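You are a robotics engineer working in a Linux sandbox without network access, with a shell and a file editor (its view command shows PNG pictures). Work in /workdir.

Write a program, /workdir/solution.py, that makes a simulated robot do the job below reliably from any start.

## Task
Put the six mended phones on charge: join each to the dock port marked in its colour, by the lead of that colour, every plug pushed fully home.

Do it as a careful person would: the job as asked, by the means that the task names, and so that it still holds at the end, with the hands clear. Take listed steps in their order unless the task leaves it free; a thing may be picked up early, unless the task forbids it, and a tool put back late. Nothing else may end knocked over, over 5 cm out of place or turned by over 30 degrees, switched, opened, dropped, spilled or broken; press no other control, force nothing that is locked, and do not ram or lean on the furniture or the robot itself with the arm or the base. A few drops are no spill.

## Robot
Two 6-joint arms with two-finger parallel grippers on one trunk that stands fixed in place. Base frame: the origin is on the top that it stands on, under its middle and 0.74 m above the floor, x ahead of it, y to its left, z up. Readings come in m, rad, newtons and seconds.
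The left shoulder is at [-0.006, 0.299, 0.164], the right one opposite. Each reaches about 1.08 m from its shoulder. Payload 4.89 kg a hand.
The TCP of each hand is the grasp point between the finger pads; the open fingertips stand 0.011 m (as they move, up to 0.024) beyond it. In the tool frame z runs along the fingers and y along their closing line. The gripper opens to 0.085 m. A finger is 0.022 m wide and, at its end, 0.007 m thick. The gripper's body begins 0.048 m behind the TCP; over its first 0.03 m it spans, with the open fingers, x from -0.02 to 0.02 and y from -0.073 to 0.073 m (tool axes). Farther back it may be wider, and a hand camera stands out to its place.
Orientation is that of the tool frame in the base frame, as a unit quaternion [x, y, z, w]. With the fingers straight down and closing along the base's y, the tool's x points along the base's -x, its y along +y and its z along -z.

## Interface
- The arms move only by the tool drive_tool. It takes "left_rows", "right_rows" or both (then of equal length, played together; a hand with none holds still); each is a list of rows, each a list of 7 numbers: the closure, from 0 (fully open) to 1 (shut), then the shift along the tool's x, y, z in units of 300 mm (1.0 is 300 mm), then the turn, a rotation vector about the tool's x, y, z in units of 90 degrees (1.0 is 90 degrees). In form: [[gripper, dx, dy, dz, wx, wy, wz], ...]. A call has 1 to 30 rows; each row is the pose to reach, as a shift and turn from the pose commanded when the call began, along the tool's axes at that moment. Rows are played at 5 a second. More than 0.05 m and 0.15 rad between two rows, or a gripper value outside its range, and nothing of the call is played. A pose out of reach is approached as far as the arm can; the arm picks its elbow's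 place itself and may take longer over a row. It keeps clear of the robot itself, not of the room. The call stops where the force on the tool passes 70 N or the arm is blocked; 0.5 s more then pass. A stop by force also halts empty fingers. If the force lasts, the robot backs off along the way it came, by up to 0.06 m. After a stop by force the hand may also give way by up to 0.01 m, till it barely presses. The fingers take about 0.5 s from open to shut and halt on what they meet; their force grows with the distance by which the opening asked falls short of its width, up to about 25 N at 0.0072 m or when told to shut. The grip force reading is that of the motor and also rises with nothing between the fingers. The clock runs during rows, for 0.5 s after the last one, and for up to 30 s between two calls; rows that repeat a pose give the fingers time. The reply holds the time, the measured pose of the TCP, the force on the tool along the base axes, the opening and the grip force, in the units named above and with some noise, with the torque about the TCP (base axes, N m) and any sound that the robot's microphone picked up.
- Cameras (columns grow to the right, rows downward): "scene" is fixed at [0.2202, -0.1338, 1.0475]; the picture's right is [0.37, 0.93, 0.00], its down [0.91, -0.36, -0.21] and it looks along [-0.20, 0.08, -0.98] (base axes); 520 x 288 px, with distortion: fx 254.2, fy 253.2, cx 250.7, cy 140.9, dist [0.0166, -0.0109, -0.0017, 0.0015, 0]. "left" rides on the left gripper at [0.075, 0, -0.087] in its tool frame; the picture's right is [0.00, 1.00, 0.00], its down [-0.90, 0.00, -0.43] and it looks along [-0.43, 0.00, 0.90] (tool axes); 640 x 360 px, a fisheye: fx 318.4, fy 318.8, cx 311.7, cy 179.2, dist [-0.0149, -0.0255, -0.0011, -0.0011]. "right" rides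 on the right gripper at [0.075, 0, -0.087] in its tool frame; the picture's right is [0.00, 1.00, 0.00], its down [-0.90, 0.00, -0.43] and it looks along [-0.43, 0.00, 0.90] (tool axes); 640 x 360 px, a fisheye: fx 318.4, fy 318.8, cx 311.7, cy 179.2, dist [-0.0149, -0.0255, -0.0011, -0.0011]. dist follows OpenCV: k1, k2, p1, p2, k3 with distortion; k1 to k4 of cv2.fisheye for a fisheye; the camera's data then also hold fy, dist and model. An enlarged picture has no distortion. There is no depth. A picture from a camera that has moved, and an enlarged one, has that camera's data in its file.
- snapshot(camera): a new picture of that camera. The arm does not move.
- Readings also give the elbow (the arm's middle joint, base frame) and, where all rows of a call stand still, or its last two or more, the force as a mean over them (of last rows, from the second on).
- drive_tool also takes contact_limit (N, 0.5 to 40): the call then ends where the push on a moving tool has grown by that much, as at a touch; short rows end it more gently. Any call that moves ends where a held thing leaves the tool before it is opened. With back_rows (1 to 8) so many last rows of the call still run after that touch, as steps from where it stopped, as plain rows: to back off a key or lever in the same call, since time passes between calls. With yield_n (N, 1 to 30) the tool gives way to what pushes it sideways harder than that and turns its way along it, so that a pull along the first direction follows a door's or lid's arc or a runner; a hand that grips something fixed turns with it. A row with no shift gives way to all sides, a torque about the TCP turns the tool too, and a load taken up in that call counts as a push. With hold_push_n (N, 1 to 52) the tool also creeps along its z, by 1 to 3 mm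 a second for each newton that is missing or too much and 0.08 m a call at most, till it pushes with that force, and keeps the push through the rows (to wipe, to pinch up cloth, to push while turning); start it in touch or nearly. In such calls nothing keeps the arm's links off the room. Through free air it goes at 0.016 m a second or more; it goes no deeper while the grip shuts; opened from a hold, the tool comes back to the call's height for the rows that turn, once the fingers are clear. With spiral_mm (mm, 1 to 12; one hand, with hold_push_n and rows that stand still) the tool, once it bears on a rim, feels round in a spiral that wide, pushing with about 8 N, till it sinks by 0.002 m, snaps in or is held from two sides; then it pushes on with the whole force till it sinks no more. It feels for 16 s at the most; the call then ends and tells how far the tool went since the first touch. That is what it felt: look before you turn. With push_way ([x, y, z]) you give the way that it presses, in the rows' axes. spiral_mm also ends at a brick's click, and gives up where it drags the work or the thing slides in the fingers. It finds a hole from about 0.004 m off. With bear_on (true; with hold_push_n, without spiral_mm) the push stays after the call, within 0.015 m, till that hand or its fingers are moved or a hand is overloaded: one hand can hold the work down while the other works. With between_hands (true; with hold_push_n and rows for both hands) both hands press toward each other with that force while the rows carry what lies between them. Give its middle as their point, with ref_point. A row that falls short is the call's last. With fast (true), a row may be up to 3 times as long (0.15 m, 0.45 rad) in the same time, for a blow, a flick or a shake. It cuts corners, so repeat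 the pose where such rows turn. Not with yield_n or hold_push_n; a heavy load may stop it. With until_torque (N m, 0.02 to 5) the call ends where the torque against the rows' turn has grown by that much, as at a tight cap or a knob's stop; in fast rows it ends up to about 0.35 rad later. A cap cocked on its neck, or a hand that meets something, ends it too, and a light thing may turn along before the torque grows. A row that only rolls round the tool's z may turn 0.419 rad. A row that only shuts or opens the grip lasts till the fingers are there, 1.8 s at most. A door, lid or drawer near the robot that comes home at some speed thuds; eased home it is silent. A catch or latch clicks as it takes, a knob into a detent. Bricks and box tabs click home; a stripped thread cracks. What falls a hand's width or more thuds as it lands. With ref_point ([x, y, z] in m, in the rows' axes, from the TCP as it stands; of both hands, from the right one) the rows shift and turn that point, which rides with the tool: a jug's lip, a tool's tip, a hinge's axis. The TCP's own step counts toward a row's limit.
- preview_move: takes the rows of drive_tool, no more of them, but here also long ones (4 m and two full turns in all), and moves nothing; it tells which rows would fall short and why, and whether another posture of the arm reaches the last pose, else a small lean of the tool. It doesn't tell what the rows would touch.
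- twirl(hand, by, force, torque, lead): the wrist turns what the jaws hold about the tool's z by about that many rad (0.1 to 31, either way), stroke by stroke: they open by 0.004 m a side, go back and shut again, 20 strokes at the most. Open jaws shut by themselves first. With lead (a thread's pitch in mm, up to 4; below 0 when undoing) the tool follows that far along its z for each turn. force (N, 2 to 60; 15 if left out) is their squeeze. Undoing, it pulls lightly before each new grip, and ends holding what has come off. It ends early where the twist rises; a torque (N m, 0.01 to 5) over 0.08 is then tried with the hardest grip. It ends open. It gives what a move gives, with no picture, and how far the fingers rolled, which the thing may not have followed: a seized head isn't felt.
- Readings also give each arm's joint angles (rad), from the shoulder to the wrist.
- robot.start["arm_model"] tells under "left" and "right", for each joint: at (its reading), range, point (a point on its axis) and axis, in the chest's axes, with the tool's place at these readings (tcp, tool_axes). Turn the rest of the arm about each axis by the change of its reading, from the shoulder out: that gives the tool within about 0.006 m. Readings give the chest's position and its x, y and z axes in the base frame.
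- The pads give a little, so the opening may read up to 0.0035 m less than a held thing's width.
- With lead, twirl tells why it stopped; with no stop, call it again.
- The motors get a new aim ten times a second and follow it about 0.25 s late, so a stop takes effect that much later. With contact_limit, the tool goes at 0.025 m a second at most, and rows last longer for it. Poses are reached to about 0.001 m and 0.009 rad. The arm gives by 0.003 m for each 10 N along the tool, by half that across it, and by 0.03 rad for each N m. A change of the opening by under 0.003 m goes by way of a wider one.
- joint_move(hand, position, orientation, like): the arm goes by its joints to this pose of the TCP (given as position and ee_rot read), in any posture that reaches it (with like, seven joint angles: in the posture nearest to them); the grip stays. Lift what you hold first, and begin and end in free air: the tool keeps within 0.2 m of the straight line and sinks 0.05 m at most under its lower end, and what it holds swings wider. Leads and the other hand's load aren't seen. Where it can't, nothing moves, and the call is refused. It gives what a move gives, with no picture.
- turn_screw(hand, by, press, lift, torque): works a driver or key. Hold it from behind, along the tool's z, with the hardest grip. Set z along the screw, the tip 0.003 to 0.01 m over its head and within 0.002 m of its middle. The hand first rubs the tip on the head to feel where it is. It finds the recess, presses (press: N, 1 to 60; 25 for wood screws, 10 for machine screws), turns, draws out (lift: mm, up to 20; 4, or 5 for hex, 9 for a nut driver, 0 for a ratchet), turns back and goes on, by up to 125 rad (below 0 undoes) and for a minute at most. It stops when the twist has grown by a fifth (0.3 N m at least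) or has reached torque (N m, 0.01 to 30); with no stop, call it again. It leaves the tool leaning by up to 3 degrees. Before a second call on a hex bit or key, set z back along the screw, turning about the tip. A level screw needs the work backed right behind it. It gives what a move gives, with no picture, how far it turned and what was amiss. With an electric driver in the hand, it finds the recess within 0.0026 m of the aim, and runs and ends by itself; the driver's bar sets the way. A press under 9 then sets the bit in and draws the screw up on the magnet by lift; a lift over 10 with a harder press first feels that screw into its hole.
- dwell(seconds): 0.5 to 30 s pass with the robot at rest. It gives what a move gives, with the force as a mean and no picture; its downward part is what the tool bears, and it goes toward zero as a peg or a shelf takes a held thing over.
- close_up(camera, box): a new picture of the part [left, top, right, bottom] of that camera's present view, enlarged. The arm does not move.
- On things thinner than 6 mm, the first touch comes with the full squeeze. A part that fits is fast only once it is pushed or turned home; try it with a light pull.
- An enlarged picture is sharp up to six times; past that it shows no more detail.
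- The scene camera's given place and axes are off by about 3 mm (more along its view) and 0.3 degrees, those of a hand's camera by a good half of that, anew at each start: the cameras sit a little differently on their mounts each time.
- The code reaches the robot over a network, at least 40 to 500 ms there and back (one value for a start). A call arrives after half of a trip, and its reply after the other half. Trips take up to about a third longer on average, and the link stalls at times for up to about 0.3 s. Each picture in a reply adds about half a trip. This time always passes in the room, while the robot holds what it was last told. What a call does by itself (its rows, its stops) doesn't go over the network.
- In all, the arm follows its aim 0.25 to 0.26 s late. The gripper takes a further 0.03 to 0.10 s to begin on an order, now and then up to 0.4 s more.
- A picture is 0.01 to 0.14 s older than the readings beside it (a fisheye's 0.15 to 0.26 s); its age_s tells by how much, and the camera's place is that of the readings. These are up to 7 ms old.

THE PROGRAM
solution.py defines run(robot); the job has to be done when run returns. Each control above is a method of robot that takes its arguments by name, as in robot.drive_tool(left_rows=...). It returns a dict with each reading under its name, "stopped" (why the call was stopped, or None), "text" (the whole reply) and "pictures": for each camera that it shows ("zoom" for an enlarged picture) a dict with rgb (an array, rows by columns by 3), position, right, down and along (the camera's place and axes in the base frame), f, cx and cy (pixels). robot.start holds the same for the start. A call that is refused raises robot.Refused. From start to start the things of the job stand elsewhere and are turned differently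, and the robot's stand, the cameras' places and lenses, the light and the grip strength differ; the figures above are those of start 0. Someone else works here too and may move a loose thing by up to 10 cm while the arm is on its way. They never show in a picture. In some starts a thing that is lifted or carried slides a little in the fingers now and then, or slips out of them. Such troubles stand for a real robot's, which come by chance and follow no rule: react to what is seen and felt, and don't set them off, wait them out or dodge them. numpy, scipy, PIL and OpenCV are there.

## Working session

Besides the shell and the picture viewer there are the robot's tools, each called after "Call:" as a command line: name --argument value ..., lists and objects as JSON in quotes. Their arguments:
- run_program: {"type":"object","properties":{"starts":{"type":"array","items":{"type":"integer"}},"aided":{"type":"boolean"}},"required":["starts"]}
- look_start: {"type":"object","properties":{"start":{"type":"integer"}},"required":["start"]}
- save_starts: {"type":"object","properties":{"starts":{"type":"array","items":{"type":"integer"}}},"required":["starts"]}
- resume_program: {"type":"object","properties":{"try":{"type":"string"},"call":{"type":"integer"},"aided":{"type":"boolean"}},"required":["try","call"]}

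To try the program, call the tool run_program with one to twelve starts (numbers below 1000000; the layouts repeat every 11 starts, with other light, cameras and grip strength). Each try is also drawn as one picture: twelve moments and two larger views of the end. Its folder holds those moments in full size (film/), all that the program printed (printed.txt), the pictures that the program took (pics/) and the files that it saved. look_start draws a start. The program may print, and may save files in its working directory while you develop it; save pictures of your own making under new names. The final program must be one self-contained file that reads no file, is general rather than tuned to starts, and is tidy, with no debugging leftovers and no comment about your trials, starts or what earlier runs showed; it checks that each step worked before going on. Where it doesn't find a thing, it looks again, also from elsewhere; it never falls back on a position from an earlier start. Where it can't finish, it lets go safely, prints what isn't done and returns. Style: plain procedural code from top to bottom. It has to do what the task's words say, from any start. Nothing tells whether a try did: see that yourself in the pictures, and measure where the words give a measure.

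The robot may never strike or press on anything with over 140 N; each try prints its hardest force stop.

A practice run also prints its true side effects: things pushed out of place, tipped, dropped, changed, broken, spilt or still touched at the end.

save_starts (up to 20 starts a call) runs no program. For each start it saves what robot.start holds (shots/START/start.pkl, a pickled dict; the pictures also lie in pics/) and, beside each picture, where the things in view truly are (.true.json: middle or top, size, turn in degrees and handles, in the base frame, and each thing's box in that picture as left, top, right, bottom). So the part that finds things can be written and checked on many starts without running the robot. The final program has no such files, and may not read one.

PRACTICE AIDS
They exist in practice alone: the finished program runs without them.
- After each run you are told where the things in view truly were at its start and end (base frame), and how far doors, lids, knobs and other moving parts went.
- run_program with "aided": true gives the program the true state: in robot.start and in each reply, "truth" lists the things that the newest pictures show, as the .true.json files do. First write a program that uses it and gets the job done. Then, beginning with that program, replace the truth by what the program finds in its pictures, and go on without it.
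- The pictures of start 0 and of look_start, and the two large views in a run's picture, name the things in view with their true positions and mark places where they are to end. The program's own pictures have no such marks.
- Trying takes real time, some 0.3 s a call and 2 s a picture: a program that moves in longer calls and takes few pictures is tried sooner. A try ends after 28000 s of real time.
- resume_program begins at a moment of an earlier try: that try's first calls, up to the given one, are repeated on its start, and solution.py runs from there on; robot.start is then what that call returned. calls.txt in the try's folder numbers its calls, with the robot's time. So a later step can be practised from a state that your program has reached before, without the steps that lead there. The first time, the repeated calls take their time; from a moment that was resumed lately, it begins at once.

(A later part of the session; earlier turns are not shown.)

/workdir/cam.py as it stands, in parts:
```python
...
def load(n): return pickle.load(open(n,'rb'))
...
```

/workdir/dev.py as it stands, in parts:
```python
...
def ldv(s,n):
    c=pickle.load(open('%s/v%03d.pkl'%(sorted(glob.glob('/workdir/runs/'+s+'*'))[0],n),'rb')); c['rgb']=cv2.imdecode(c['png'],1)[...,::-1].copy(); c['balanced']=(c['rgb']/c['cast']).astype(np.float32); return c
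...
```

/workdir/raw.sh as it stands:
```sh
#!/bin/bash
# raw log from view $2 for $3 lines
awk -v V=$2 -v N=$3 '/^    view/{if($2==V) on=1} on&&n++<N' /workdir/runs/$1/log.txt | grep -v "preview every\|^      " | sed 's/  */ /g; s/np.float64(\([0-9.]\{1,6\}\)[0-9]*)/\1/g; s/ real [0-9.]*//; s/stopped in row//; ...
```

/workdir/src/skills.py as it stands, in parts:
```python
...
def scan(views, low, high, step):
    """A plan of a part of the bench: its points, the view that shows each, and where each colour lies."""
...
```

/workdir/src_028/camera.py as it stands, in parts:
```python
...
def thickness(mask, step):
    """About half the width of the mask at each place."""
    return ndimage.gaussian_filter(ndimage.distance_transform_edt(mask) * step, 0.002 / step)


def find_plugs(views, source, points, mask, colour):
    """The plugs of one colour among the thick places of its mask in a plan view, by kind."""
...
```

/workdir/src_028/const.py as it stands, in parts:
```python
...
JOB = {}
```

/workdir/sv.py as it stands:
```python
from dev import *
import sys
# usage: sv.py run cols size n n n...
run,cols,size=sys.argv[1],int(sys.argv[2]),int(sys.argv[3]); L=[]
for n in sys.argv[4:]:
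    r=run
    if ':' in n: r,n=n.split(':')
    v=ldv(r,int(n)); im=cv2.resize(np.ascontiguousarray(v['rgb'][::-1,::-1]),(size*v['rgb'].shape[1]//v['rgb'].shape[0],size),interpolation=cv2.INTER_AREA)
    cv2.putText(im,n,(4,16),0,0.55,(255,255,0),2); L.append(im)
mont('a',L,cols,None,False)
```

```bash
cd /workdir && python fl.py 029 | cut -c1-230
```

```text
029_start55 Lwl> Rbl> Ryl Rrl Rgl Lpl Lwl! Lwl! Lws! Lwl Lwl Rbl! Rbl! Rbs! Rbl! Rbs! Rbs! Rbl Rbl Rws Rys Rgs Lps Lbs Rrs t 1613.9 | All six phones are on charge.
  v0  note: heap [0.011]
  F v51 | left white large port | v54 (347,382,6° s0.97 c0.670) | short 6.2
  F v57 | left white large port | v60 (346,381,7° s0.97 c0.677) | short 5.8
  F v63 | left white small port
  D v73 | left white large port white | note: cable [305. 375.   5.] 9 | short 0.2
  F v86 | right blue large port | v89 (344,-415,6° s0.86 c0.635) | short 6.2
  F v92 | right blue large port | v95 (344,-415,6° s0.86 c0.627) | short 6.4
  F v98 | right blue small port | v99 (349,-397,-16° s0.86 c0.950) | short 8.6
  F v107 | right blue large port blue | note: cable [ 305. -420.    5.] 5 | short -0.4 | stopped in row 18 (right hand): the arm was blocked; the commanded pose is now the measure
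  F v118 | right blue small port blue | v119 (350,-399,-16° s0.85 c0.340) | short 8.6
  F v127 | right blue small port blue | v128 (350,-399,-17° s0.87 c0.237) | short 8.5
  D v136 | right blue large port blue | note: cable [ 306. -428.    5.] 6 | short 0.1
029_start56 Lwl> Lpl Rbl> Ryl Rrl Rgl Lwl! Rbl! Rwl Rbl! Lbl Lps Lgs Lws! Lys Rws! Rws! Lws! Rwl Rws Rrs Rbs t 1174.8 | All six phones are on charge.
  v0  note: heap [0.011]
  F v51 | left white large port | v54 (347,382,6° s0.95 c0.177) | short -0.9 | v55 tilt None | touch [3. -0.9 -0.6] | p 11 - [3.5 -1.2 -0.6] | touch [2.9 0.1 3.3] | p 11 - [3. -0.1 3.3] | touch [2.8 -0.2 -2.1] | p 11 - [3.2 -0.4 -
  F v58 | right blue large port | v61 (345,-408,6° s0.68 c0.982) | short 5.7
  F v71 | right blue large port | v74 (344,-408,8° s0.68 c1.002) | short 0.4 | v75 tilt None | touch [2.7 0.2 0.1] | p 11 - [3.1 0.1 -1.1] | touch [2.3 0.1 2.6] | p 11 - [2.5 0.1 2.7] | touch [2.6 0.7 -2.3] | p 11 - [2.9 0.6 -2.8]
  F v99 | left white small port | v102 (178,-110,-64° s0.96 c0.0) | no reach 0
  F v112 | right white small port | v115 (178,-109,-64° s0.97 c0.0) | no reach 0
  F v118 | right white small port | v121 (178,-109,-64° s0.96 c0.0) | no reach 0
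  F v124 | left white small port | v127 (178,-110,-64° s0.95 c0.0) | no reach 0
  v130  note: lay anew white small ([178.0, -111.0, 4.0], -64, 0.0)
  D v130 | right white large port | short 0.9 | v130 ['heard: pop'] | v131 tilt None | touch [0.5 0.3 0.4] | p 11 - [4.2 -0.7 0.6] | p 18 snap [9.3 -0.9 0.4]
029_start57 Lpl> Rbl> Rrl> Ryl Rrl! Lgl Lrl! Lwl Lpl! Rbl! Rbl! Rbs! Rrl! Lrl! Lrl Lpl! Lpl! Rbl! Rbs! Rbl! Rbs! Lpl Lpl Rbs! Rys Rws Rgs Lps Rrs t 1803.1 | Not pushed home: blue large plug, blue small plug
  v0  note: heap [0.008]
  F v34 | right red large port | v37 (349,-507,7° s0.64 c0.682) | short 0.4 | v38 tilt None | touch [2. 0.6 -0.6] | p 11 - [2.4 0.5 -1.1] | touch [1.8 -0.1 2.9] | p 11 - [2. -0.2 3.3] | touch [2. 0.5 -3.4] | p 11 - [2.5 0.2 -3.4]
  F v48 | left red large port | v51 (148,106,-8° s0.86 c0.192) | short 6.2
  F v61 | left purple large port | v64 (344,387,7° s0.69 c1.220) | short 6.2
  F v67 | right blue large port | v70 (347,-403,7° s0.67 c0.695) | short 5.8
  F v73 | right blue large port | v76 (347,-404,8° s0.69 c0.665) | short 5.9
  F v79 | right blue small port
  F v89 | right red large port blue purple | v92 (148,105,-8° s0.86 c0.162) | short 6.3
  F v100 | left red large port blue | v103 (148,106,-8° s0.85 c0.132) | short 6.3
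  v111  note: lay anew red large ([148.0, 106.0, 4.0], -10, 0.0)
  F v123 | left purple large port blue | v126 (344,386,8° s0.69 c1.225) | short 6.0
  F v134 | left purple large port blue | v137 (344,386,9° s0.7 c1.215) | short 5.1
  F v145 | right blue large port blue purple | note: cable [ 304. -410.    5.] 0 | short 0.0 | stopped in row 16 (right hand): the arm was blocked; the commanded pose is now the measure
  F v156 | right blue small port blue purple | v157 (353,-401,-20° s0.86 c1.002) | short 8.4
  F v165 | right blue large port blue purple | note: cable [ 305. -426.    5.] 5 | short 0.7 | stopped in row 17 (right hand): the arm was blocked; the commanded pose is now the measure
  F v176 | right blue small port blue purple | v177 (350,-409,-25° s0.88 c0.530) | short 14.3
  D v185 | left purple large port blue purple | note: cable [304. 381.   5.] 14 | short -0.6
  F v208 | right blue small port blue | v209 (351,-409,-26° s0.88 c0.685) | short 8.4
  D v217 | right yellow small port blue | v220 (160,131,-76° s0.88 c0.0) | short -0.5 | v221 tilt None | touch [1.2 0.5 0.1] | p 11 - [6.1 0.5 0.3] | p 18 snap [9.7 0.4 0.4] | note: regrip | p 20 snap [6.1 0.9 0. ]
  D v229 | right white small port blue | v232 (154,-132,-80° s0.92 c0.0) | short -0.2 | v233 tilt None | touch [3.4 0.9 -0.6] | p 11 - [5.7 0.7 -0.6] | p 18 snap [9.8 0.5 -0.6] | note: regrip | p 20 snap [6.6 0.7 -0.1]
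029_start62 Lpl> Rbl> Ryl Rrl Rgl Lwl! Lwl! Lws Lpl! Lwl! Lpl Lws! Lws! Lws Lwl Rbl! Rbl! Rbs! Rbl! Rbs! Rbl! Rbs! Rbs! Rws! Rwl Rwl Rwl Rys Rgs Lps Rrs Rws! t 1836.6 | Not pushed home: blue large plug, blue small plug, white smal
  v0  note: heap [0.011]
  F v44 | left white large port | no reach 9
  F v49 | left white large port | no reach 9
  F v58 | left purple large port | v61 (346,386,4° s0.62 c0.177) | short 5.2
  F v64 | left white large port
  D v71 | left purple large port | v74 (346,386,5° s0.62 c0.157) | short 0.0 | v75 tilt None | touch [3.8 0.2 -0.1] | p 11 - [4.2 0.3 -0.3] | touch [3.7 -0.5 2.9] | p 11 - [4.3 0.2 2.8] | touch [3.8 -0.2 -3.6] | p 11 - [8.3 0.1 -3
  F v78 | left white small port | v79 (351,512,-3° s0.9 c1.747) | short 8.4
  F v82 | left white small port | v83 (351,513,-2° s0.89 c1.725) | short 8.6
  D v91 | left white small port white | note: cable [310. 520.   4.] -2 | short 0.4
  F v104 | right blue large port | v107 (345,-410,8° s0.85 c0.685) | short 6.3
  F v110 | right blue large port | v113 (346,-410,8° s0.85 c0.532) | short 6.3
  F v117 | right blue small port | v118 (350,-390,-13° s0.85 c0.630) | short 8.3
  F v126 | right blue large port blue | note: cable [ 308. -415.    5.] 8 | short 0.8 | stopped in row 18 (right hand): the arm was blocked; the commanded pose is now the measure
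  F v137 | right blue small port blue | v138 (350,-402,-20° s0.86 c0.775) | short 8.6
  F v146 | right blue large port blue | note: cable [ 309. -426.    5.] 4 | short -0.1 | stopped in row 18 (right hand): the arm was blocked (hand on something outside); the comma
  F v157 | right blue small port blue | v158 (349,-408,-24° s0.87 c0.515) | short 8.5
  F v167 | right blue small port blue | v168 (350,-407,-25° s0.87 c0.612) | short 8.5
  F v177 | right white small port blue | v180 (153,-121,-91° s0.85 c0.0) | short 0.3 | v181 tilt None | touch [2.7 -0. -0.2] | p 11 - [3.5 -0.5 -1.3] | touch [2.5 -0. 2.6] | p 11 - [3.2 -0.2 2.4] | touch [2.7 -0. -2.1] | p 11 - [3
  v190  note: lay anew white small None
  D v190 | right white large port blue | short -0.1 | v190 ['heard: pop'] | v191 tilt None | touch [-0.3 0. 0. ] | p 11 - [4. -0.1 0.1] | p 18 snap [9.1 0.1 0.4]
  v200  note: lay anew white small None
  D v200 | right white large port blue | short 0.0 | v200 ['heard: pop'] | v201 tilt None | touch [2.1 0. 0.1] | p 11 - [5. 0.1 0.6] | p 18 snap [9.2 -0.1 0.5]
  v210  note: lay anew white small ([154.0, -130.0, 6.0], -88, 1.5707963267948966)
  D v210 | right white large port blue | short 0.4 | v210 ['heard: pop'] | v211 tilt None | touch [1.3 -0.1 0.2] | p 11 - [3.9 0.2 0.2] | p 18 snap [9.1 0.2 0.3]
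  F v284 | right white small port blue
029_start63 Lpl> Rbl> Ryl Rrl Rgl Lwl Lpl! Rbl! Rbl! Rbs! Lpl Rbl! Rbs! Rbs! Rbl! Rbs! Rws Rys Rgs Lps Rrs t 1480.5 | Not pushed home: blue large plug, blue small plug
  v0  note: heap [0.008]
  F v51 | left purple large port | v54 (343,389,7° s0.59 c1.075) | short 0.3 | v55 tilt None | touch [-9.6 0.9 -0.5] | p 11 - [-9.4 0.6 -0.5] | touch [-9.3 -0.2 3. ] | p 11 - [-9.1 -0.2 2.9] | touch [-9.5 -0. -2.6] | p 11 - [-9.3 
  F v58 | right blue large port | v61 (350,-404,7° s0.68 c1.162) | short 6.3
  F v65 | right blue large port | v68 (349,-404,8° s0.65 c1.157) | short 6.0
  F v72 | right blue small port
  F v95 | right blue large port blue | note: cable [ 310. -415.    5.] 4 | short -0.5 | stopped in row 17 (right hand): the arm was blocked; the commanded pose is now the measure
  F v106 | right blue small port blue | v107 (353,-397,-17° s0.86 c0.560) | short 8.7
  F v116 | right blue small port blue | v117 (353,-397,-17° s0.87 c0.412) | short 8.5
  F v126 | right blue large port blue | note: cable [ 305. -427.    5.] 7 | short -0.2 | stopped in row 17 (right hand): the arm was blocked; the commanded pose is now the measure
  F v138 | right blue small port blue | v139 (354,-406,-23° s0.88 c0.512) | short 8.5
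  D v171 | right green small port blue | v174 (179,77,13° s0.87 c0.135) | short 0.2 | v175 tilt None | touch [2.8 -0.3 -0.3] | p 11 - [4.7 -0.4 -1.2] | p 18 snap [9. -0.5 -1. ] | note: regrip | p 20 snap [6.9 -0.6 -0.7]
029_start64 Lpl> Rbl> Ryl Rrl Lgl Lwl Lpl! Rbl! Rbl! Rbs! Lpl! Lps! Lpl! Lps Lpl Rbl! Rbs! Rbs! Rbl Rbl Rws Rys Rgs Lps Lbs Rrs t 1537.7 | All six phones are on charge.
  v0  note: heap [0.011]
  F v51 | left purple large port | v54 (344,381,11° s0.65 c1.305) | short 6.3
  F v57 | right blue large port | v60 (347,-408,10° s0.84 c0.682) | short 6.5
  F v63 | right blue large port | v66 (347,-408,9° s0.85 c0.557) | short 6.3
  F v69 | right blue small port | v70 (352,-388,-12° s0.87 c0.700) | short 8.6
  F v78 | left purple large port blue | v81 (343,374,8° s0.85 c0.527) | short 6.3
  F v89 | left purple small port blue | v90 (349,392,-15° s0.86 c1.005) | short 8.5
  F v98 | left purple large port blue purple | note: cable [302. 368.   5.] 6 | short 0.2 | stopped in row 18 (left hand): the arm was blocked; the commanded pose is now the measured
  D v109 | left purple small port blue purple | v110 (354,395,-17° s0.86 c0.040) | short 2.8
  F v130 | right blue large port blue | note: cable [ 307. -417.    5.] 6 | short -0.2 | stopped in row 17 (right hand): the arm was blocked; the commanded pose is now the measure
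  F v141 | right blue small port blue | v142 (354,-396,-14° s0.87 c0.190) | short 8.1
  F v150 | right blue small port blue | v151 (354,-396,-14° s0.88 c0.062) | short 6.6
  D v159 | right blue large port blue | note: cable [ 304. -431.    5.] 7 | short 0.3
```

```bash
cd /workdir && ./raw.sh 029_start55 108 16 260; echo; ./raw.sh 029_start55 137 16 260; echo;  ./raw.sh 029_start64 99 14 260; grep -l "arm was blocked" runs/0*/log.txt
```

```text
 view 108
 rim 0.86
 preview right hand would fall short: row 9, 10, 11 (row 9: the arm would meet the robot's body; short by 0.01 m and 0.105 rad; no clear posture reaches the last pose from here; it does with the tool turned by [-0.244, 0.0, -0.07] rad about the base axes)
 r [ 0.1574 -0.1609 0.189 ] [ 0. -15. 0.] err [ 0. 0.6 -0.9] F [0.6, -0.5, -0.2] w 0.0503 t 927.2 
 view 109
 rim 0.85
 port blue large [ 220.4332 -160.8492 29.7595 9.6026] 0.2 blue [0. 0. 0. 0.98 0. 0.15]
 preview right hand would fall short: row 5, 6, 7, 8, 9, 10, 11, 12 (row 5: the arm would meet the robot's body; short by 0.022 m and 0.017 rad; another posture of the arm reaches the last pose)
 r [ 0.3087 -0.4193 0.118 ] [5. 9. 0.] err [-0. -0.4 0.5] F [-0.4, -0.5, 0.0] w 0.0132 t 932.2 
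 note: cable [ 305. -420. 5.] 5
 view 110
 r [ 0.3087 -0.4193 0.039 ] [5. 9. 0.] err [-0.2 0.5 -0.2] F [0.3, 0.7, 0.9] w 0.0132 t 937.2 
 r [ 0.3087 -0.4193 0.026 ] [5. 9. 0.] err [-0.4 -0.4 -0.4] F [0.4, -0.4, -0.6] w 0.0132 t 940.3 

 view 137
 rim 0.86
 preview right hand would fall short: row 9, 10, 11 (row 9: the arm would meet the robot's body; short by 0.01 m and 0.105 rad; no clear posture reaches the last pose from here; it does with the tool turned by [-0.244, 0.0, -0.07] rad about the base axes)
 r [ 0.1574 -0.1608 0.1889] [ 0. -15. 0.] err [ 0.1 -0.5 -0.4] F [-1.4, -0.4, 0.0] w 0.0501 t 1117.6 
 view 138
 rim 0.86
 port blue large [ 219.8743 -160.646 30.6245 6.2276] 0.98 blue [0. 0. 0. 0.98 0. 0.15]
 preview right hand would fall short: row 5, 6, 7, 8, 9, 10, 11, 12, 13 (row 5: the arm would meet the robot's body; short by 0.013 m and 0.0 rad; another posture of the arm reaches the last pose)
 r [ 0.3096 -0.428 0.118 ] [6. 9. 0.] err [0. 0.1 0.4] F [-0.2, 0.1, -0.1] w 0.0139 t 1122.3 
 note: cable [ 306. -428. 5.] 6
 view 139
 r [ 0.3096 -0.428 0.039 ] [6. 9. 0.] err [ 0.4 0.5 -0.5] F [0.0, 0.2, -0.3] w 0.0139 t 1127.4 
 r [ 0.3096 -0.428 0.026 ] [6. 9. 0.] err [ 0. -0.1 0.1] F [0.4, -0.5, 0.7] w 0.0139 t 1130.5 

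 view 99
 rim 0.91
 l [ 0.1911 -0.2893 0.1167] [ 0. -15. 24.] err [ 0.8 -1.2 -0. ] F [0.5, -0.1, 0.0] w 0.0500 t 707.7 
 view 100
 rim 0.91
 port purple large [ 219.4017 -248.4531 29.5878 8.849 ] 0.22 purple [0. 0. 0. 0. 0.93 0.15]
 preview left hand would fall short: row 19, 20, 21 (row 19: the arm would meet the robot's body; short by 0.026 m and 0.0 rad; another posture of the arm reaches the last pose)
 l [0.3055 0.3684 0.118 ] [6. 9. 0.] err [-1. -1.7 1. ] F [0.6, -0.3, -0.8] w 0.0137 t 713.0 
 note: cable [302. 368. 5.] 6
 view 101
 l [0.3055 0.3684 0.039 ] [6. 9. 0.] err [0.3 0.8 1.1] F [-0.1, 0.5, -0.3] w 0.0137 t 717.4 
runs/029_start55/log.txt
runs/029_start57/log.txt
runs/029_start62/log.txt
runs/029_start63/log.txt
runs/029_start64/log.txt
```

```bash
cd /workdir && ./raw.sh 029_start55 110 18 260; echo; ./raw.sh 029_start55 139 20 260; echo;  ./raw.sh 029_start64 101 16 260; grep -h "arm was blocked" runs/029*/log.txt | cut -c1-250
```

```text
 view 110
 r [ 0.3087 -0.4193 0.039 ] [5. 9. 0.] err [-0.2 0.5 -0.2] F [0.3, 0.7, 0.9] w 0.0132 t 937.2 
 r [ 0.3087 -0.4193 0.026 ] [5. 9. 0.] err [-0.4 -0.4 -0.4] F [0.4, -0.4, -0.6] w 0.0132 t 940.3 
 short -0.4
 r [ 0.3087 -0.4193 0.026 ] [5. 9. 0.] err [ 0.4 -0.1 0.1] F [0.2, 1.3, 1.0] w 0.0023 t 941.8 
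 r [ 0.3087 -0.4193 0.046 ] [5. 9. 0.] err [-0.4 -0.5 -0.3] F [-0.2, -0.5, -0.2] w 0.0023 t 943.8 
 r [ 0.304 -0.284 0.403] [2. 9. 0.] err [-1.6 1.1 -0.7] F [0.1, 1.2, -0.5] w 0.0023 t 948.8 
 r [ 0.4208 -0.3907 0.328 ] [-0. 9. 0.] err [ 0.5 -0.9 28.9] F [0.4, -1.0, 0.6] w 0.0023 t 953.1  18 (right hand): the arm was blocked ['the right wrist leant on something, up to 24 N']
FAILED ('right', 'blue', 'large', 'port')
 r [ 0.3114 -0.42 0.3569] [-0. 9. 0.] err [ 0.5 -0.5 0.3] F [-0.6, 0.2, 0.0] w 0.0023 t 956.1 
 r [ 0.3114 -0.42 0.2528] [0. 9. 0.] err [ 0.4 -0.3 -0.5] F [-0.1, 0.5, 0.0] w 0.0023 t 961.4 
 r [ 0.3114 -0.42 0.1487] [0. 9. 0.] err [0.4 0.6 0.2] F [0.3, -0.6, -0.5] w 0.0023 t 966.5 
 r [ 0.3114 -0.42 0.0496] [-0. 9. 0.] err [ 0.2 0.4 -0.2] F [0.0, -0.1, 0.3] w 0.0023 t 971.5 
 r [ 0.3114 -0.42 0.0366] [-0. 9. 0.] err [-0.6 0.3 -0. ] F [-0.6, 0.6, 0.4] w 0.0023 t 974.6 
 r [ 0.3114 -0.42 0.0366] [-0. 9. 0.] err [-0.6 0.3 -0. ] F [-0.8, -1.1, 0.4] w 0.0127 t 976.1 
 r [ 0.3108 -0.4197 0.128 ] [0. 8. 0.] err [0.9 0.1 0.2] F [0.1, 0.6, -0.4] w 0.0127 t 978.8 
 r [ 0.2029 -0.1909 0.3 ] [ 0. 15. 0.] err [ 0.2 -0.3 0.5] F [0.3, -1.0, -0.5] w 0.0850 t 982.5 

 view 139
 r [ 0.3096 -0.428 0.039 ] [6. 9. 0.] err [ 0.4 0.5 -0.5] F [0.0, 0.2, -0.3] w 0.0139 t 1127.4 
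 r [ 0.3096 -0.428 0.026 ] [6. 9. 0.] err [ 0. -0.1 0.1] F [0.4, -0.5, 0.7] w 0.0139 t 1130.5 
 short 0.1
 r [ 0.3096 -0.428 0.026 ] [6. 9. 0.] err [-0.1 -0.1 0.1] F [0.3, -0.9, 0.7] w 0.0026 t 1132.1 
 r [ 0.3096 -0.428 0.046 ] [6. 9. 0.] err [ 0. -0.1 0. ] F [-0.3, -0.6, 0.4] w 0.0026 t 1134.2 
 r [ 0.3049 -0.3015 0.403 ] [3. 9. 0.] err [0.3 0.7 0.9] F [0.1, -0.7, 0.6] w 0.0026 t 1139.0 
 r [ 0.4208 -0.3907 0.328 ] [-0. 9. 0.] err [-0.9 -0.9 -0.3] F [-0.8, 0.9, 0.3] w 0.0021 t 1143.9 
 r [ 0.3119 -0.42 0.118 ] [-0. 9. 0.] err [-1.3 0. -0.1] F [-0.5, 0.0, -0.2] w 0.0025 t 1151.4 
 r [ 0.3119 -0.42 0.118 ] [-0. 9. 0.] err [ 0.1 -0.4 -0.2] F [0.2, -0.1, 0.3] w 0.0025 t 1153.1 
 r [ 0.3119 -0.42 0.0401] [-0. 9. 0.] err [-0.2 -0.6 -0.6] F [0.7, -0.2, -0.3] w 0.0025 t 1157.6 
 r [ 0.3119 -0.42 0.0271] [-0. 9. 0.] err [-0.2 -0.5 0.2] F [-0.3, 0.1, 0.5] w 0.0025 t 1160.7 
 r [ 0.3119 -0.42 0.0271] [-0. 9. 0.] err [-0.3 -0.5 0.2] F [-0.5, -0.4, 0.3] w 0.0122 t 1161.9 
 r [ 0.3116 -0.4205 0.128 ] [ 0. 9. -0.] err [0. 0. 0.1] F [-0.4, 0.3, -0.4] w 0.0122 t 1164.8 
DONE ('right', 'blue', 'large', 'port')
 r [ 0.2029 -0.1909 0.3 ] [ 0. 15. 0.] err [ 1.9 -1. 0.5] F [-0.2, -0.7, 1.1] w 0.0852 t 1168.2 
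 view 140
 r [0.2 0. 0.3] [ 0. 15. 0.] err [1.6 0.9 1.3] F [0.3, 0.3, 0.8] w 0.0852 t 1171.7 

 view 101
 l [0.3055 0.3684 0.039 ] [6. 9. 0.] err [0.3 0.8 1.1] F [-0.1, 0.5, -0.3] w 0.0137 t 717.4 
 l [0.3055 0.3684 0.026 ] [6. 9. 0.] err [0.3 1.1 0.2] F [-0.2, -0.2, 0.2] w 0.0137 t 720.2 
 short 0.2
 l [0.3055 0.3684 0.026 ] [6. 9. 0.] err [ 0.1 -0.1 0.4] F [-0.5, -0.1, 0.3] w 0.0026 t 721.7 
 l [0.3055 0.3684 0.046 ] [6. 9. 0.] err [-1.2 0.2 0.1] F [-0.1, -0.1, -0.6] w 0.0026 t 723.5 
 l [0.3027 0.2679 0.403 ] [3. 9. 0.] err [ 0.1 -1.1 0.5] F [0.8, -0.4, 0.3] w 0.0026 t 727.9 
 l [0.4198 0.3998 0.328 ] [0. 9. 0.] err [ 1.2 1.6 26.6] F [1.2, -0.4, -0.7] w 0.0026 t 732.0  18 (left hand): the arm was blocked ['the left wrist leant on something, up to 21 N']
FAILED ('left', 'purple', 'large', 'port')
 l [0.3113 0.3702 0.3546] [0. 9. 0.] err [-0.1 -0.1 -0.2] F [0.1, -0.2, 0.8] w 0.0026 t 734.9 
 l [0.3113 0.3702 0.2548] [0. 9. 0.] err [-0. -0. 0.5] F [-0.5, -0.1, 0.2] w 0.0026 t 739.7 
 l [0.3113 0.3702 0.15 ] [0. 9. 0.] err [ 0.5 -0. 0.7] F [-0.2, -0.2, -0.5] w 0.0026 t 744.6 
 l [0.3113 0.3702 0.0502] [0. 9. 0.] err [ 0.7 -0.5 -0.1] F [0.8, -0.1, 0.3] w 0.0026 t 749.4 
 l [0.3113 0.3702 0.0372] [0. 9. 0.] err [-0.1 0.1 0.3] F [-0.4, -0.5, -1.2] w 0.0026 t 752.2 
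 l [0.3113 0.3702 0.0372] [0. 9. 0.] err [-0.2 -0. 0.3] F [0.3, 0.1, -0.5] w 0.0128 t 753.3 
 l [0.3111 0.3702 0.128 ] [0. 8. 0.] err [ 0.4 0.3 -1.2] F [0.3, -0.1, 0.4] w 0.0128 t 755.7 
    r [ 0.4208 -0.3907  0.328 ] [-0.  9.  0.] err [ 0.5 -0.9 28.9] F [0.4, -1.0, 0.6] w 0.0023 t 953.1 real 10.2 stopped in row 18 (right hand): the arm was blocked; the commanded pose is now the measured one ['the right wrist leant on something, up 
    r [ 0.4221 -0.3886  0.328 ] [0. 9. 0.] err [ 0.2  1.5 69.2] F [-0.2, 0.0, 0.1] w 0.0024 t 987.8 real 13.3 stopped in row 16 (right hand): the arm was blocked; the commanded pose is now the measured one ['the right wrist leant on something, up to 
    r [ 0.4221 -0.3886  0.328 ] [0. 9. 0.] err [-11.3   0.   63.1] F [0.3, 0.7, -0.9] w 0.0025 t 1100.6 real 10.9 stopped in row 17 (right hand): the arm was blocked; the commanded pose is now the measured one ['the right wrist leant on something, up
    r [ 0.422  -0.3901  0.328 ] [0. 9. 0.] err [ 0.9 -0.9 32.5] F [-0.7, 0.9, -0.6] w 0.0023 t 924.2 real 15.2 stopped in row 18 (right hand): the arm was blocked; the commanded pose is now the measured one ['the right wrist leant on something, up to
    r [ 0.422  -0.3901  0.328 ] [0. 9. 0.] err [-12.    0.5  58. ] F [-0.3, -0.6, -0.4] w 0.0026 t 1037.1 real 11.6 stopped in row 18 (right hand): the arm was blocked (hand on something outside); the commanded pose is now the ['the right wrist leant
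    r [ 0.4236 -0.3901  0.328 ] [0. 9. 0.] err [-12.3  -1.2  54.4] F [0.5, 0.2, -0.7] w 0.0025 t 790.6 real 8.6 stopped in row 17 (right hand): the arm was blocked; the commanded pose is now the measured one ['the right wrist leant on something, up t
    r [ 0.4236 -0.3901  0.328 ] [0. 9. 0.] err [ 0.3  0.6 68.7] F [-0.3, 0.2, -0.1] w 0.0029 t 958.9 real 9.9 stopped in row 17 (right hand): the arm was blocked; the commanded pose is now the measured one ['the right wrist leant on something, up to 
    l [0.4198 0.3998 0.328 ] [0. 9. 0.] err [ 1.2  1.6 26.6] F [1.2, -0.4, -0.7] w 0.0026 t 732.0 real 6.1 stopped in row 18 (left hand): the arm was blocked; the commanded pose is now the measured one ['the left wrist leant on something, up to 21 N'
    r [ 0.4218 -0.3912  0.328 ] [0. 9. 0.] err [-11.5  -0.7  47. ] F [-0.4, -0.3, 0.4] w 0.0027 t 980.0 real 7.1 stopped in row 17 (right hand): the arm was blocked; the commanded pose is now the measured one ['the right wrist leant on something, up 
```

View /workdir/runs/029_start55/film.png

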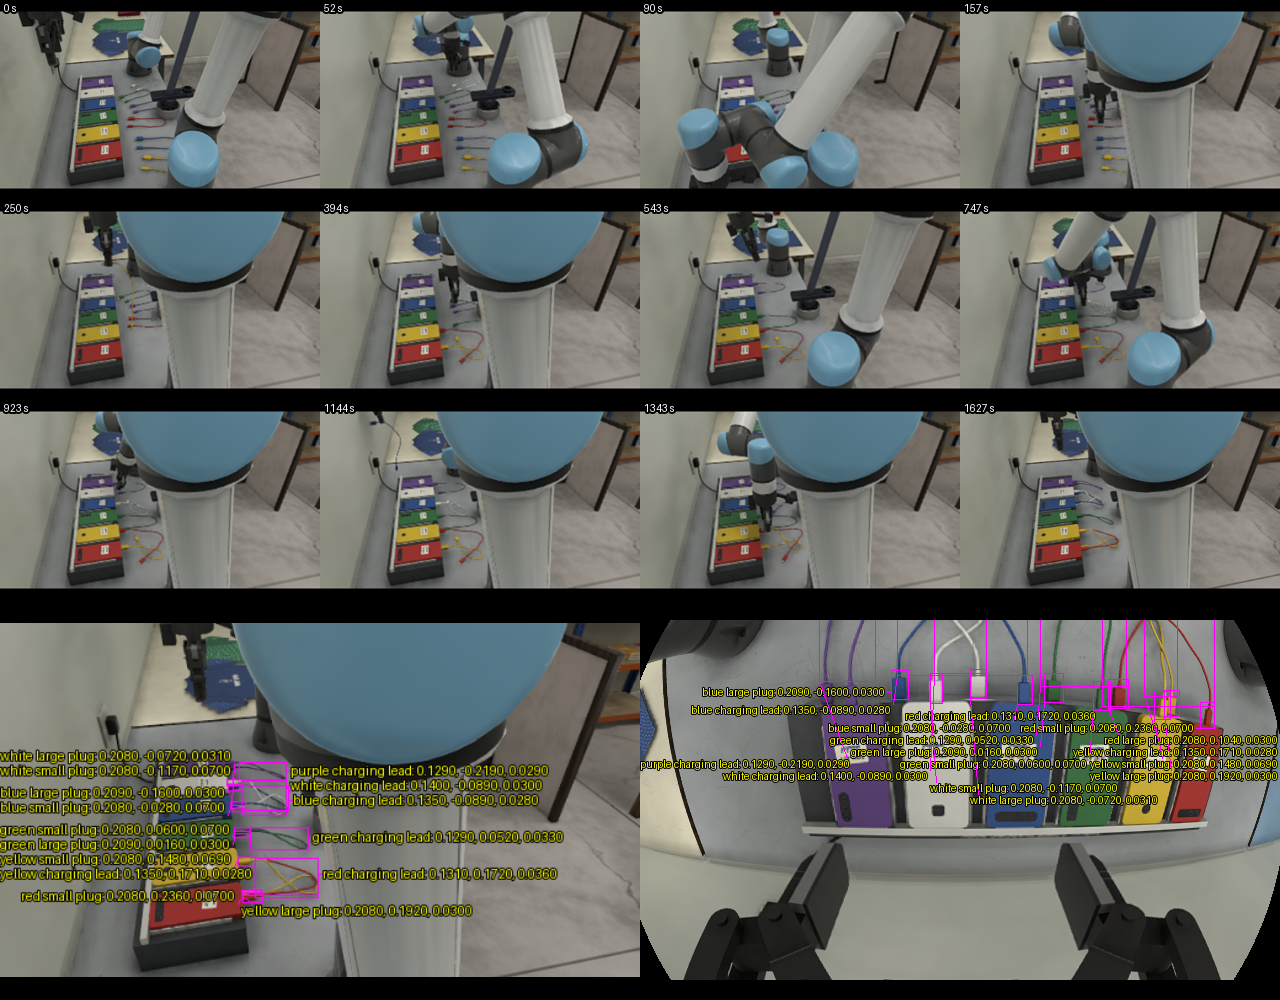

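```bash
cd /workdir && grep -h "leant" runs/0*/log.txt | cut -c1-60 | head -30; grep -l "leant" runs/0*/log.txt; python - <<'E'
import json
t=json.load(open('/workdir/start0/pics/000_scene.json')); print(t)
E
ls shots/0/pics; python -c "
import json;t=json.load(open('/workdir/shots/0/pics/000_scene.true.json'));t=t['things'] if isinstance(t,dict) else t
for x in t:
    if 'plug' not in x['name'] and 'lead' not in x['name']: print(x)"
```

```text
    r [ 0.4208 -0.3907  0.328 ] [-0.  9.  0.] err [ 0.5 -0.9
    r [ 0.4221 -0.3886  0.328 ] [0. 9. 0.] err [ 0.2  1.5 69
    r [ 0.3135 -0.4185  0.3972] [0. 9. 0.] err [-0.6  0.1 -0
    r [ 0.4221 -0.3886  0.328 ] [0. 9. 0.] err [-11.3   0.  
    r [ 0.422  -0.3901  0.328 ] [0. 9. 0.] err [ 0.9 -0.9 32
    r [ 0.422  -0.3901  0.328 ] [0. 9. 0.] err [-12.    0.5 
    r [ 0.4236 -0.3901  0.328 ] [0. 9. 0.] err [-12.3  -1.2 
    r [ 0.4236 -0.3901  0.328 ] [0. 9. 0.] err [ 0.3  0.6 68
    r [ 0.3149 -0.4203  0.3967] [0. 9. 0.] err [-0.1 -0.  -0
    l [0.4198 0.3998 0.328 ] [0. 9. 0.] err [ 1.2  1.6 26.6]
    r [ 0.4218 -0.3912  0.328 ] [0. 9. 0.] err [-11.5  -0.7 
    r [ 0.4218 -0.3912  0.328 ] [0. 9. 0.] err [ 0.3 -0.4  0
runs/029_start55/log.txt
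runs/029_start57/log.txt
runs/029_start62/log.txt
runs/029_start63/log.txt
runs/029_start64/log.txt
{'position': [0.2202, -0.1338, 1.0475], 'right': [0.3687, 0.9295, 0.0], 'down': [0.9083, -0.3603, -0.2124], 'along': [-0.1975, 0.0783, -0.9772], 'f': 254.2, 'cx': 250.7, 'cy': 140.9, 'fy': 253.2, 'dist': [0.0166, -0.0109, -0.0017, 0.0015, 0], 'model': 'radial', 'age_s': 0.099}
000_left.json
000_left.png
000_left.true.json
000_right.json
000_right.png
000_right.true.json
000_scene.json
000_scene.png
000_scene.true.json
```

```bash
cd /workdir && python sv.py 029_start62 5 300 180 181 187 190 197 200 207 210 218 282 283 284 285 286 287; awk '/^    view/{v=$2} /^  lead white/{print v, $0}' runs/029_start62/log.txt | sed 's/np.float64(\([-0-9.]\{1,5\}\)[0-9]*)/\1/g' | tail -22 | cut -c1-200
```

```text
184   lead white [] 
189   lead white [] 
194   lead white [] 
199   lead white [] 
204   lead white [('small', [153.0, -130.0], -88, 2, 0.85, 0.0)] [-0.1409 -0.051 ]
209   lead white [('small', [154.0, -130.0], -88, 2, 0.85, 0.0)] [-0.1418 -0.0516]
214   lead white [] 
219   lead white [] 
227   lead white [] 
232   lead white [] 
240   lead white [('small', [160.0, -136.0], -81, 2, 0.83, 0.0)] [-0.1468 -0.0646]
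245   lead white [] 
253   lead white [] 
258   lead white [] 
266   lead white [] 
271   lead white [] 
278   lead white [] 
283   lead white [('small', [160.0, -135.0], -82, 2, 0.83, 0.0)] [-0.1455 -0.0636]
291   lead white [] 
296   lead white [] 
303   lead white [] 
308   lead white [] 
```

View /workdir/v/a.png

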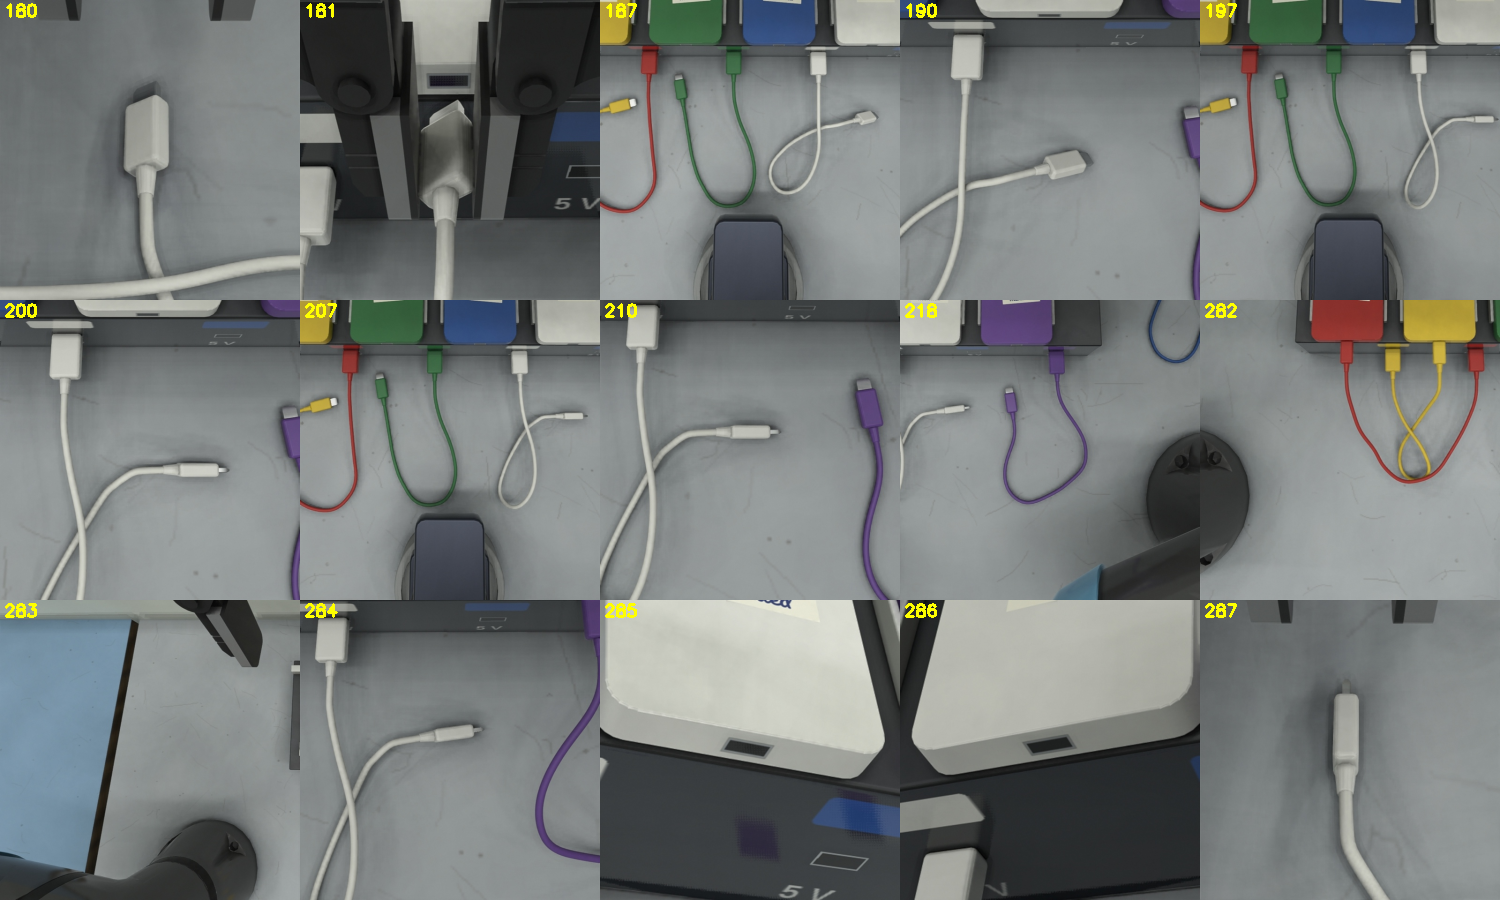

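```bash
cd /workdir && awk '/^    view/{v=$2} v>=284&&v<=289' runs/029_start62/log.txt | grep -v preview | cut -c1-220 | head -30; cat > t24.py <<'E'
from dev import *
JOB.update(home=set(),ends={'left':.306,'right':-.307},failures={},curl=1)
for n,g,span in ((287,(0.16,-0.135),0.04),(200,(0.154,-0.13),0.07),(210,(0.154,-0.13),0.07),(284,(0.16,-0.135),0.07),(190,(0.16,-0.125),0.07),(180,(0.153,-0.121),0.04)):
    v=ldv('029_start62',n); g=np.array([*g,0.004])
    points, source, masks = scan([v], g[:2] - span, g[:2] + span, 0.0005)
    th=thickness(masks['white']&(source>=0),0.0005); near=np.linalg.norm(points[...,:2]-g[:2],axis=-1)<0.015
    print(n,'thick',th[near].max(), np.percentile(th[(th>0.0005)&~near],[50,90,99]))
    find_plugs([v],source,points,masks['white'],'white')
E
python t24.py
```

```text
    view 284
       white {'large': [], 'small': []}
blocked {'blue': set()} {'blue': set()} [(82.6, 'right', 'white', 'small', 'port'), (83.2, 'left', 'white', 'small', 'port')]
STEP ('right', 'white', 'small', 'port') lost ['blue'] t 1767.4
    r [ 0.1912 -0.0743  0.1568] [  0. -15. -24.] err [-0.1 -0.5  0.7] F [0.3, 0.0, -0.8] w 0.0499 t 1770.6 real 1.9  
    view 285
  rim 0.95
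    r [ 0.1915 -0.1559  0.1568] [  0. -15.  24.] err [-0.5  0.6  0.3] F [-0.1, 0.2, -0.4] w 0.0499 t 1773.8 real 2.4  
    view 286
  rim 0.96
  port white small [ 219.9021 -115.1233   69.9252    6.6575] 0.91 white [0.01 0.07 0.   0.   0.   0.15]
    r [ 0.1589 -0.1314  0.118 ] [-82.   0.   0.] err [-0.1 -0.4  0.7] F [-0.8, -0.6, -0.5] w 0.0171 t 1779.7 real 4.2  
    view 287
       white {'large': [], 'small': []}
    view 288
       white {'large': [], 'small': []}
FAILED ('right', 'white', 'small', 'port')
    r [ 0.2029 -0.1909  0.3   ] [ 0. 15.  0.] err [0.2 0.2 0.3] F [-0.4, 0.2, 0.5] w 0.0851 t 1784.8 real 3.0  
    view 289
    r [0.2 0.  0.3] [ 0. 15.  0.] err [ 0.5  0.1 -1.8] F [0.3, 0.1, -0.1] w 0.0851 t 1787.2 real 1.6  
287 thick 0.0018534698386350836 [0.0005 0.0007 0.0009]
       white {'large': [], 'small': []}
200 thick 0.0017256880361999902 [0.001  0.0049 0.0068]
       white {'large': [([0.225, -0.066], 0.58, 0)], 'small': [([0.198, -0.062], 0.39, 2)]}
210 thick 0.0018024356924682444 [0.0007 0.0035 0.0052]
       white {'large': [([0.228, -0.064], 0.39, 0)], 'small': []}
284 thick 0.0017349193798833447 [0.0007 0.0031 0.0046]
       white {'large': [], 'small': [([0.223, -0.07], 0.37, 2)]}
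190 thick 0.0007291933390452198 [0.0009 0.0043 0.006 ]
       white {'large': [([0.225, -0.065], 0.57, 0)], 'small': [([0.223, -0.062], 0.41, 0)]}
180 thick 0.00440199609131254 [0.0006 0.001  0.0012]
       white {'large': [], 'small': [([0.152, -0.132], 0.85, 0)]}
```

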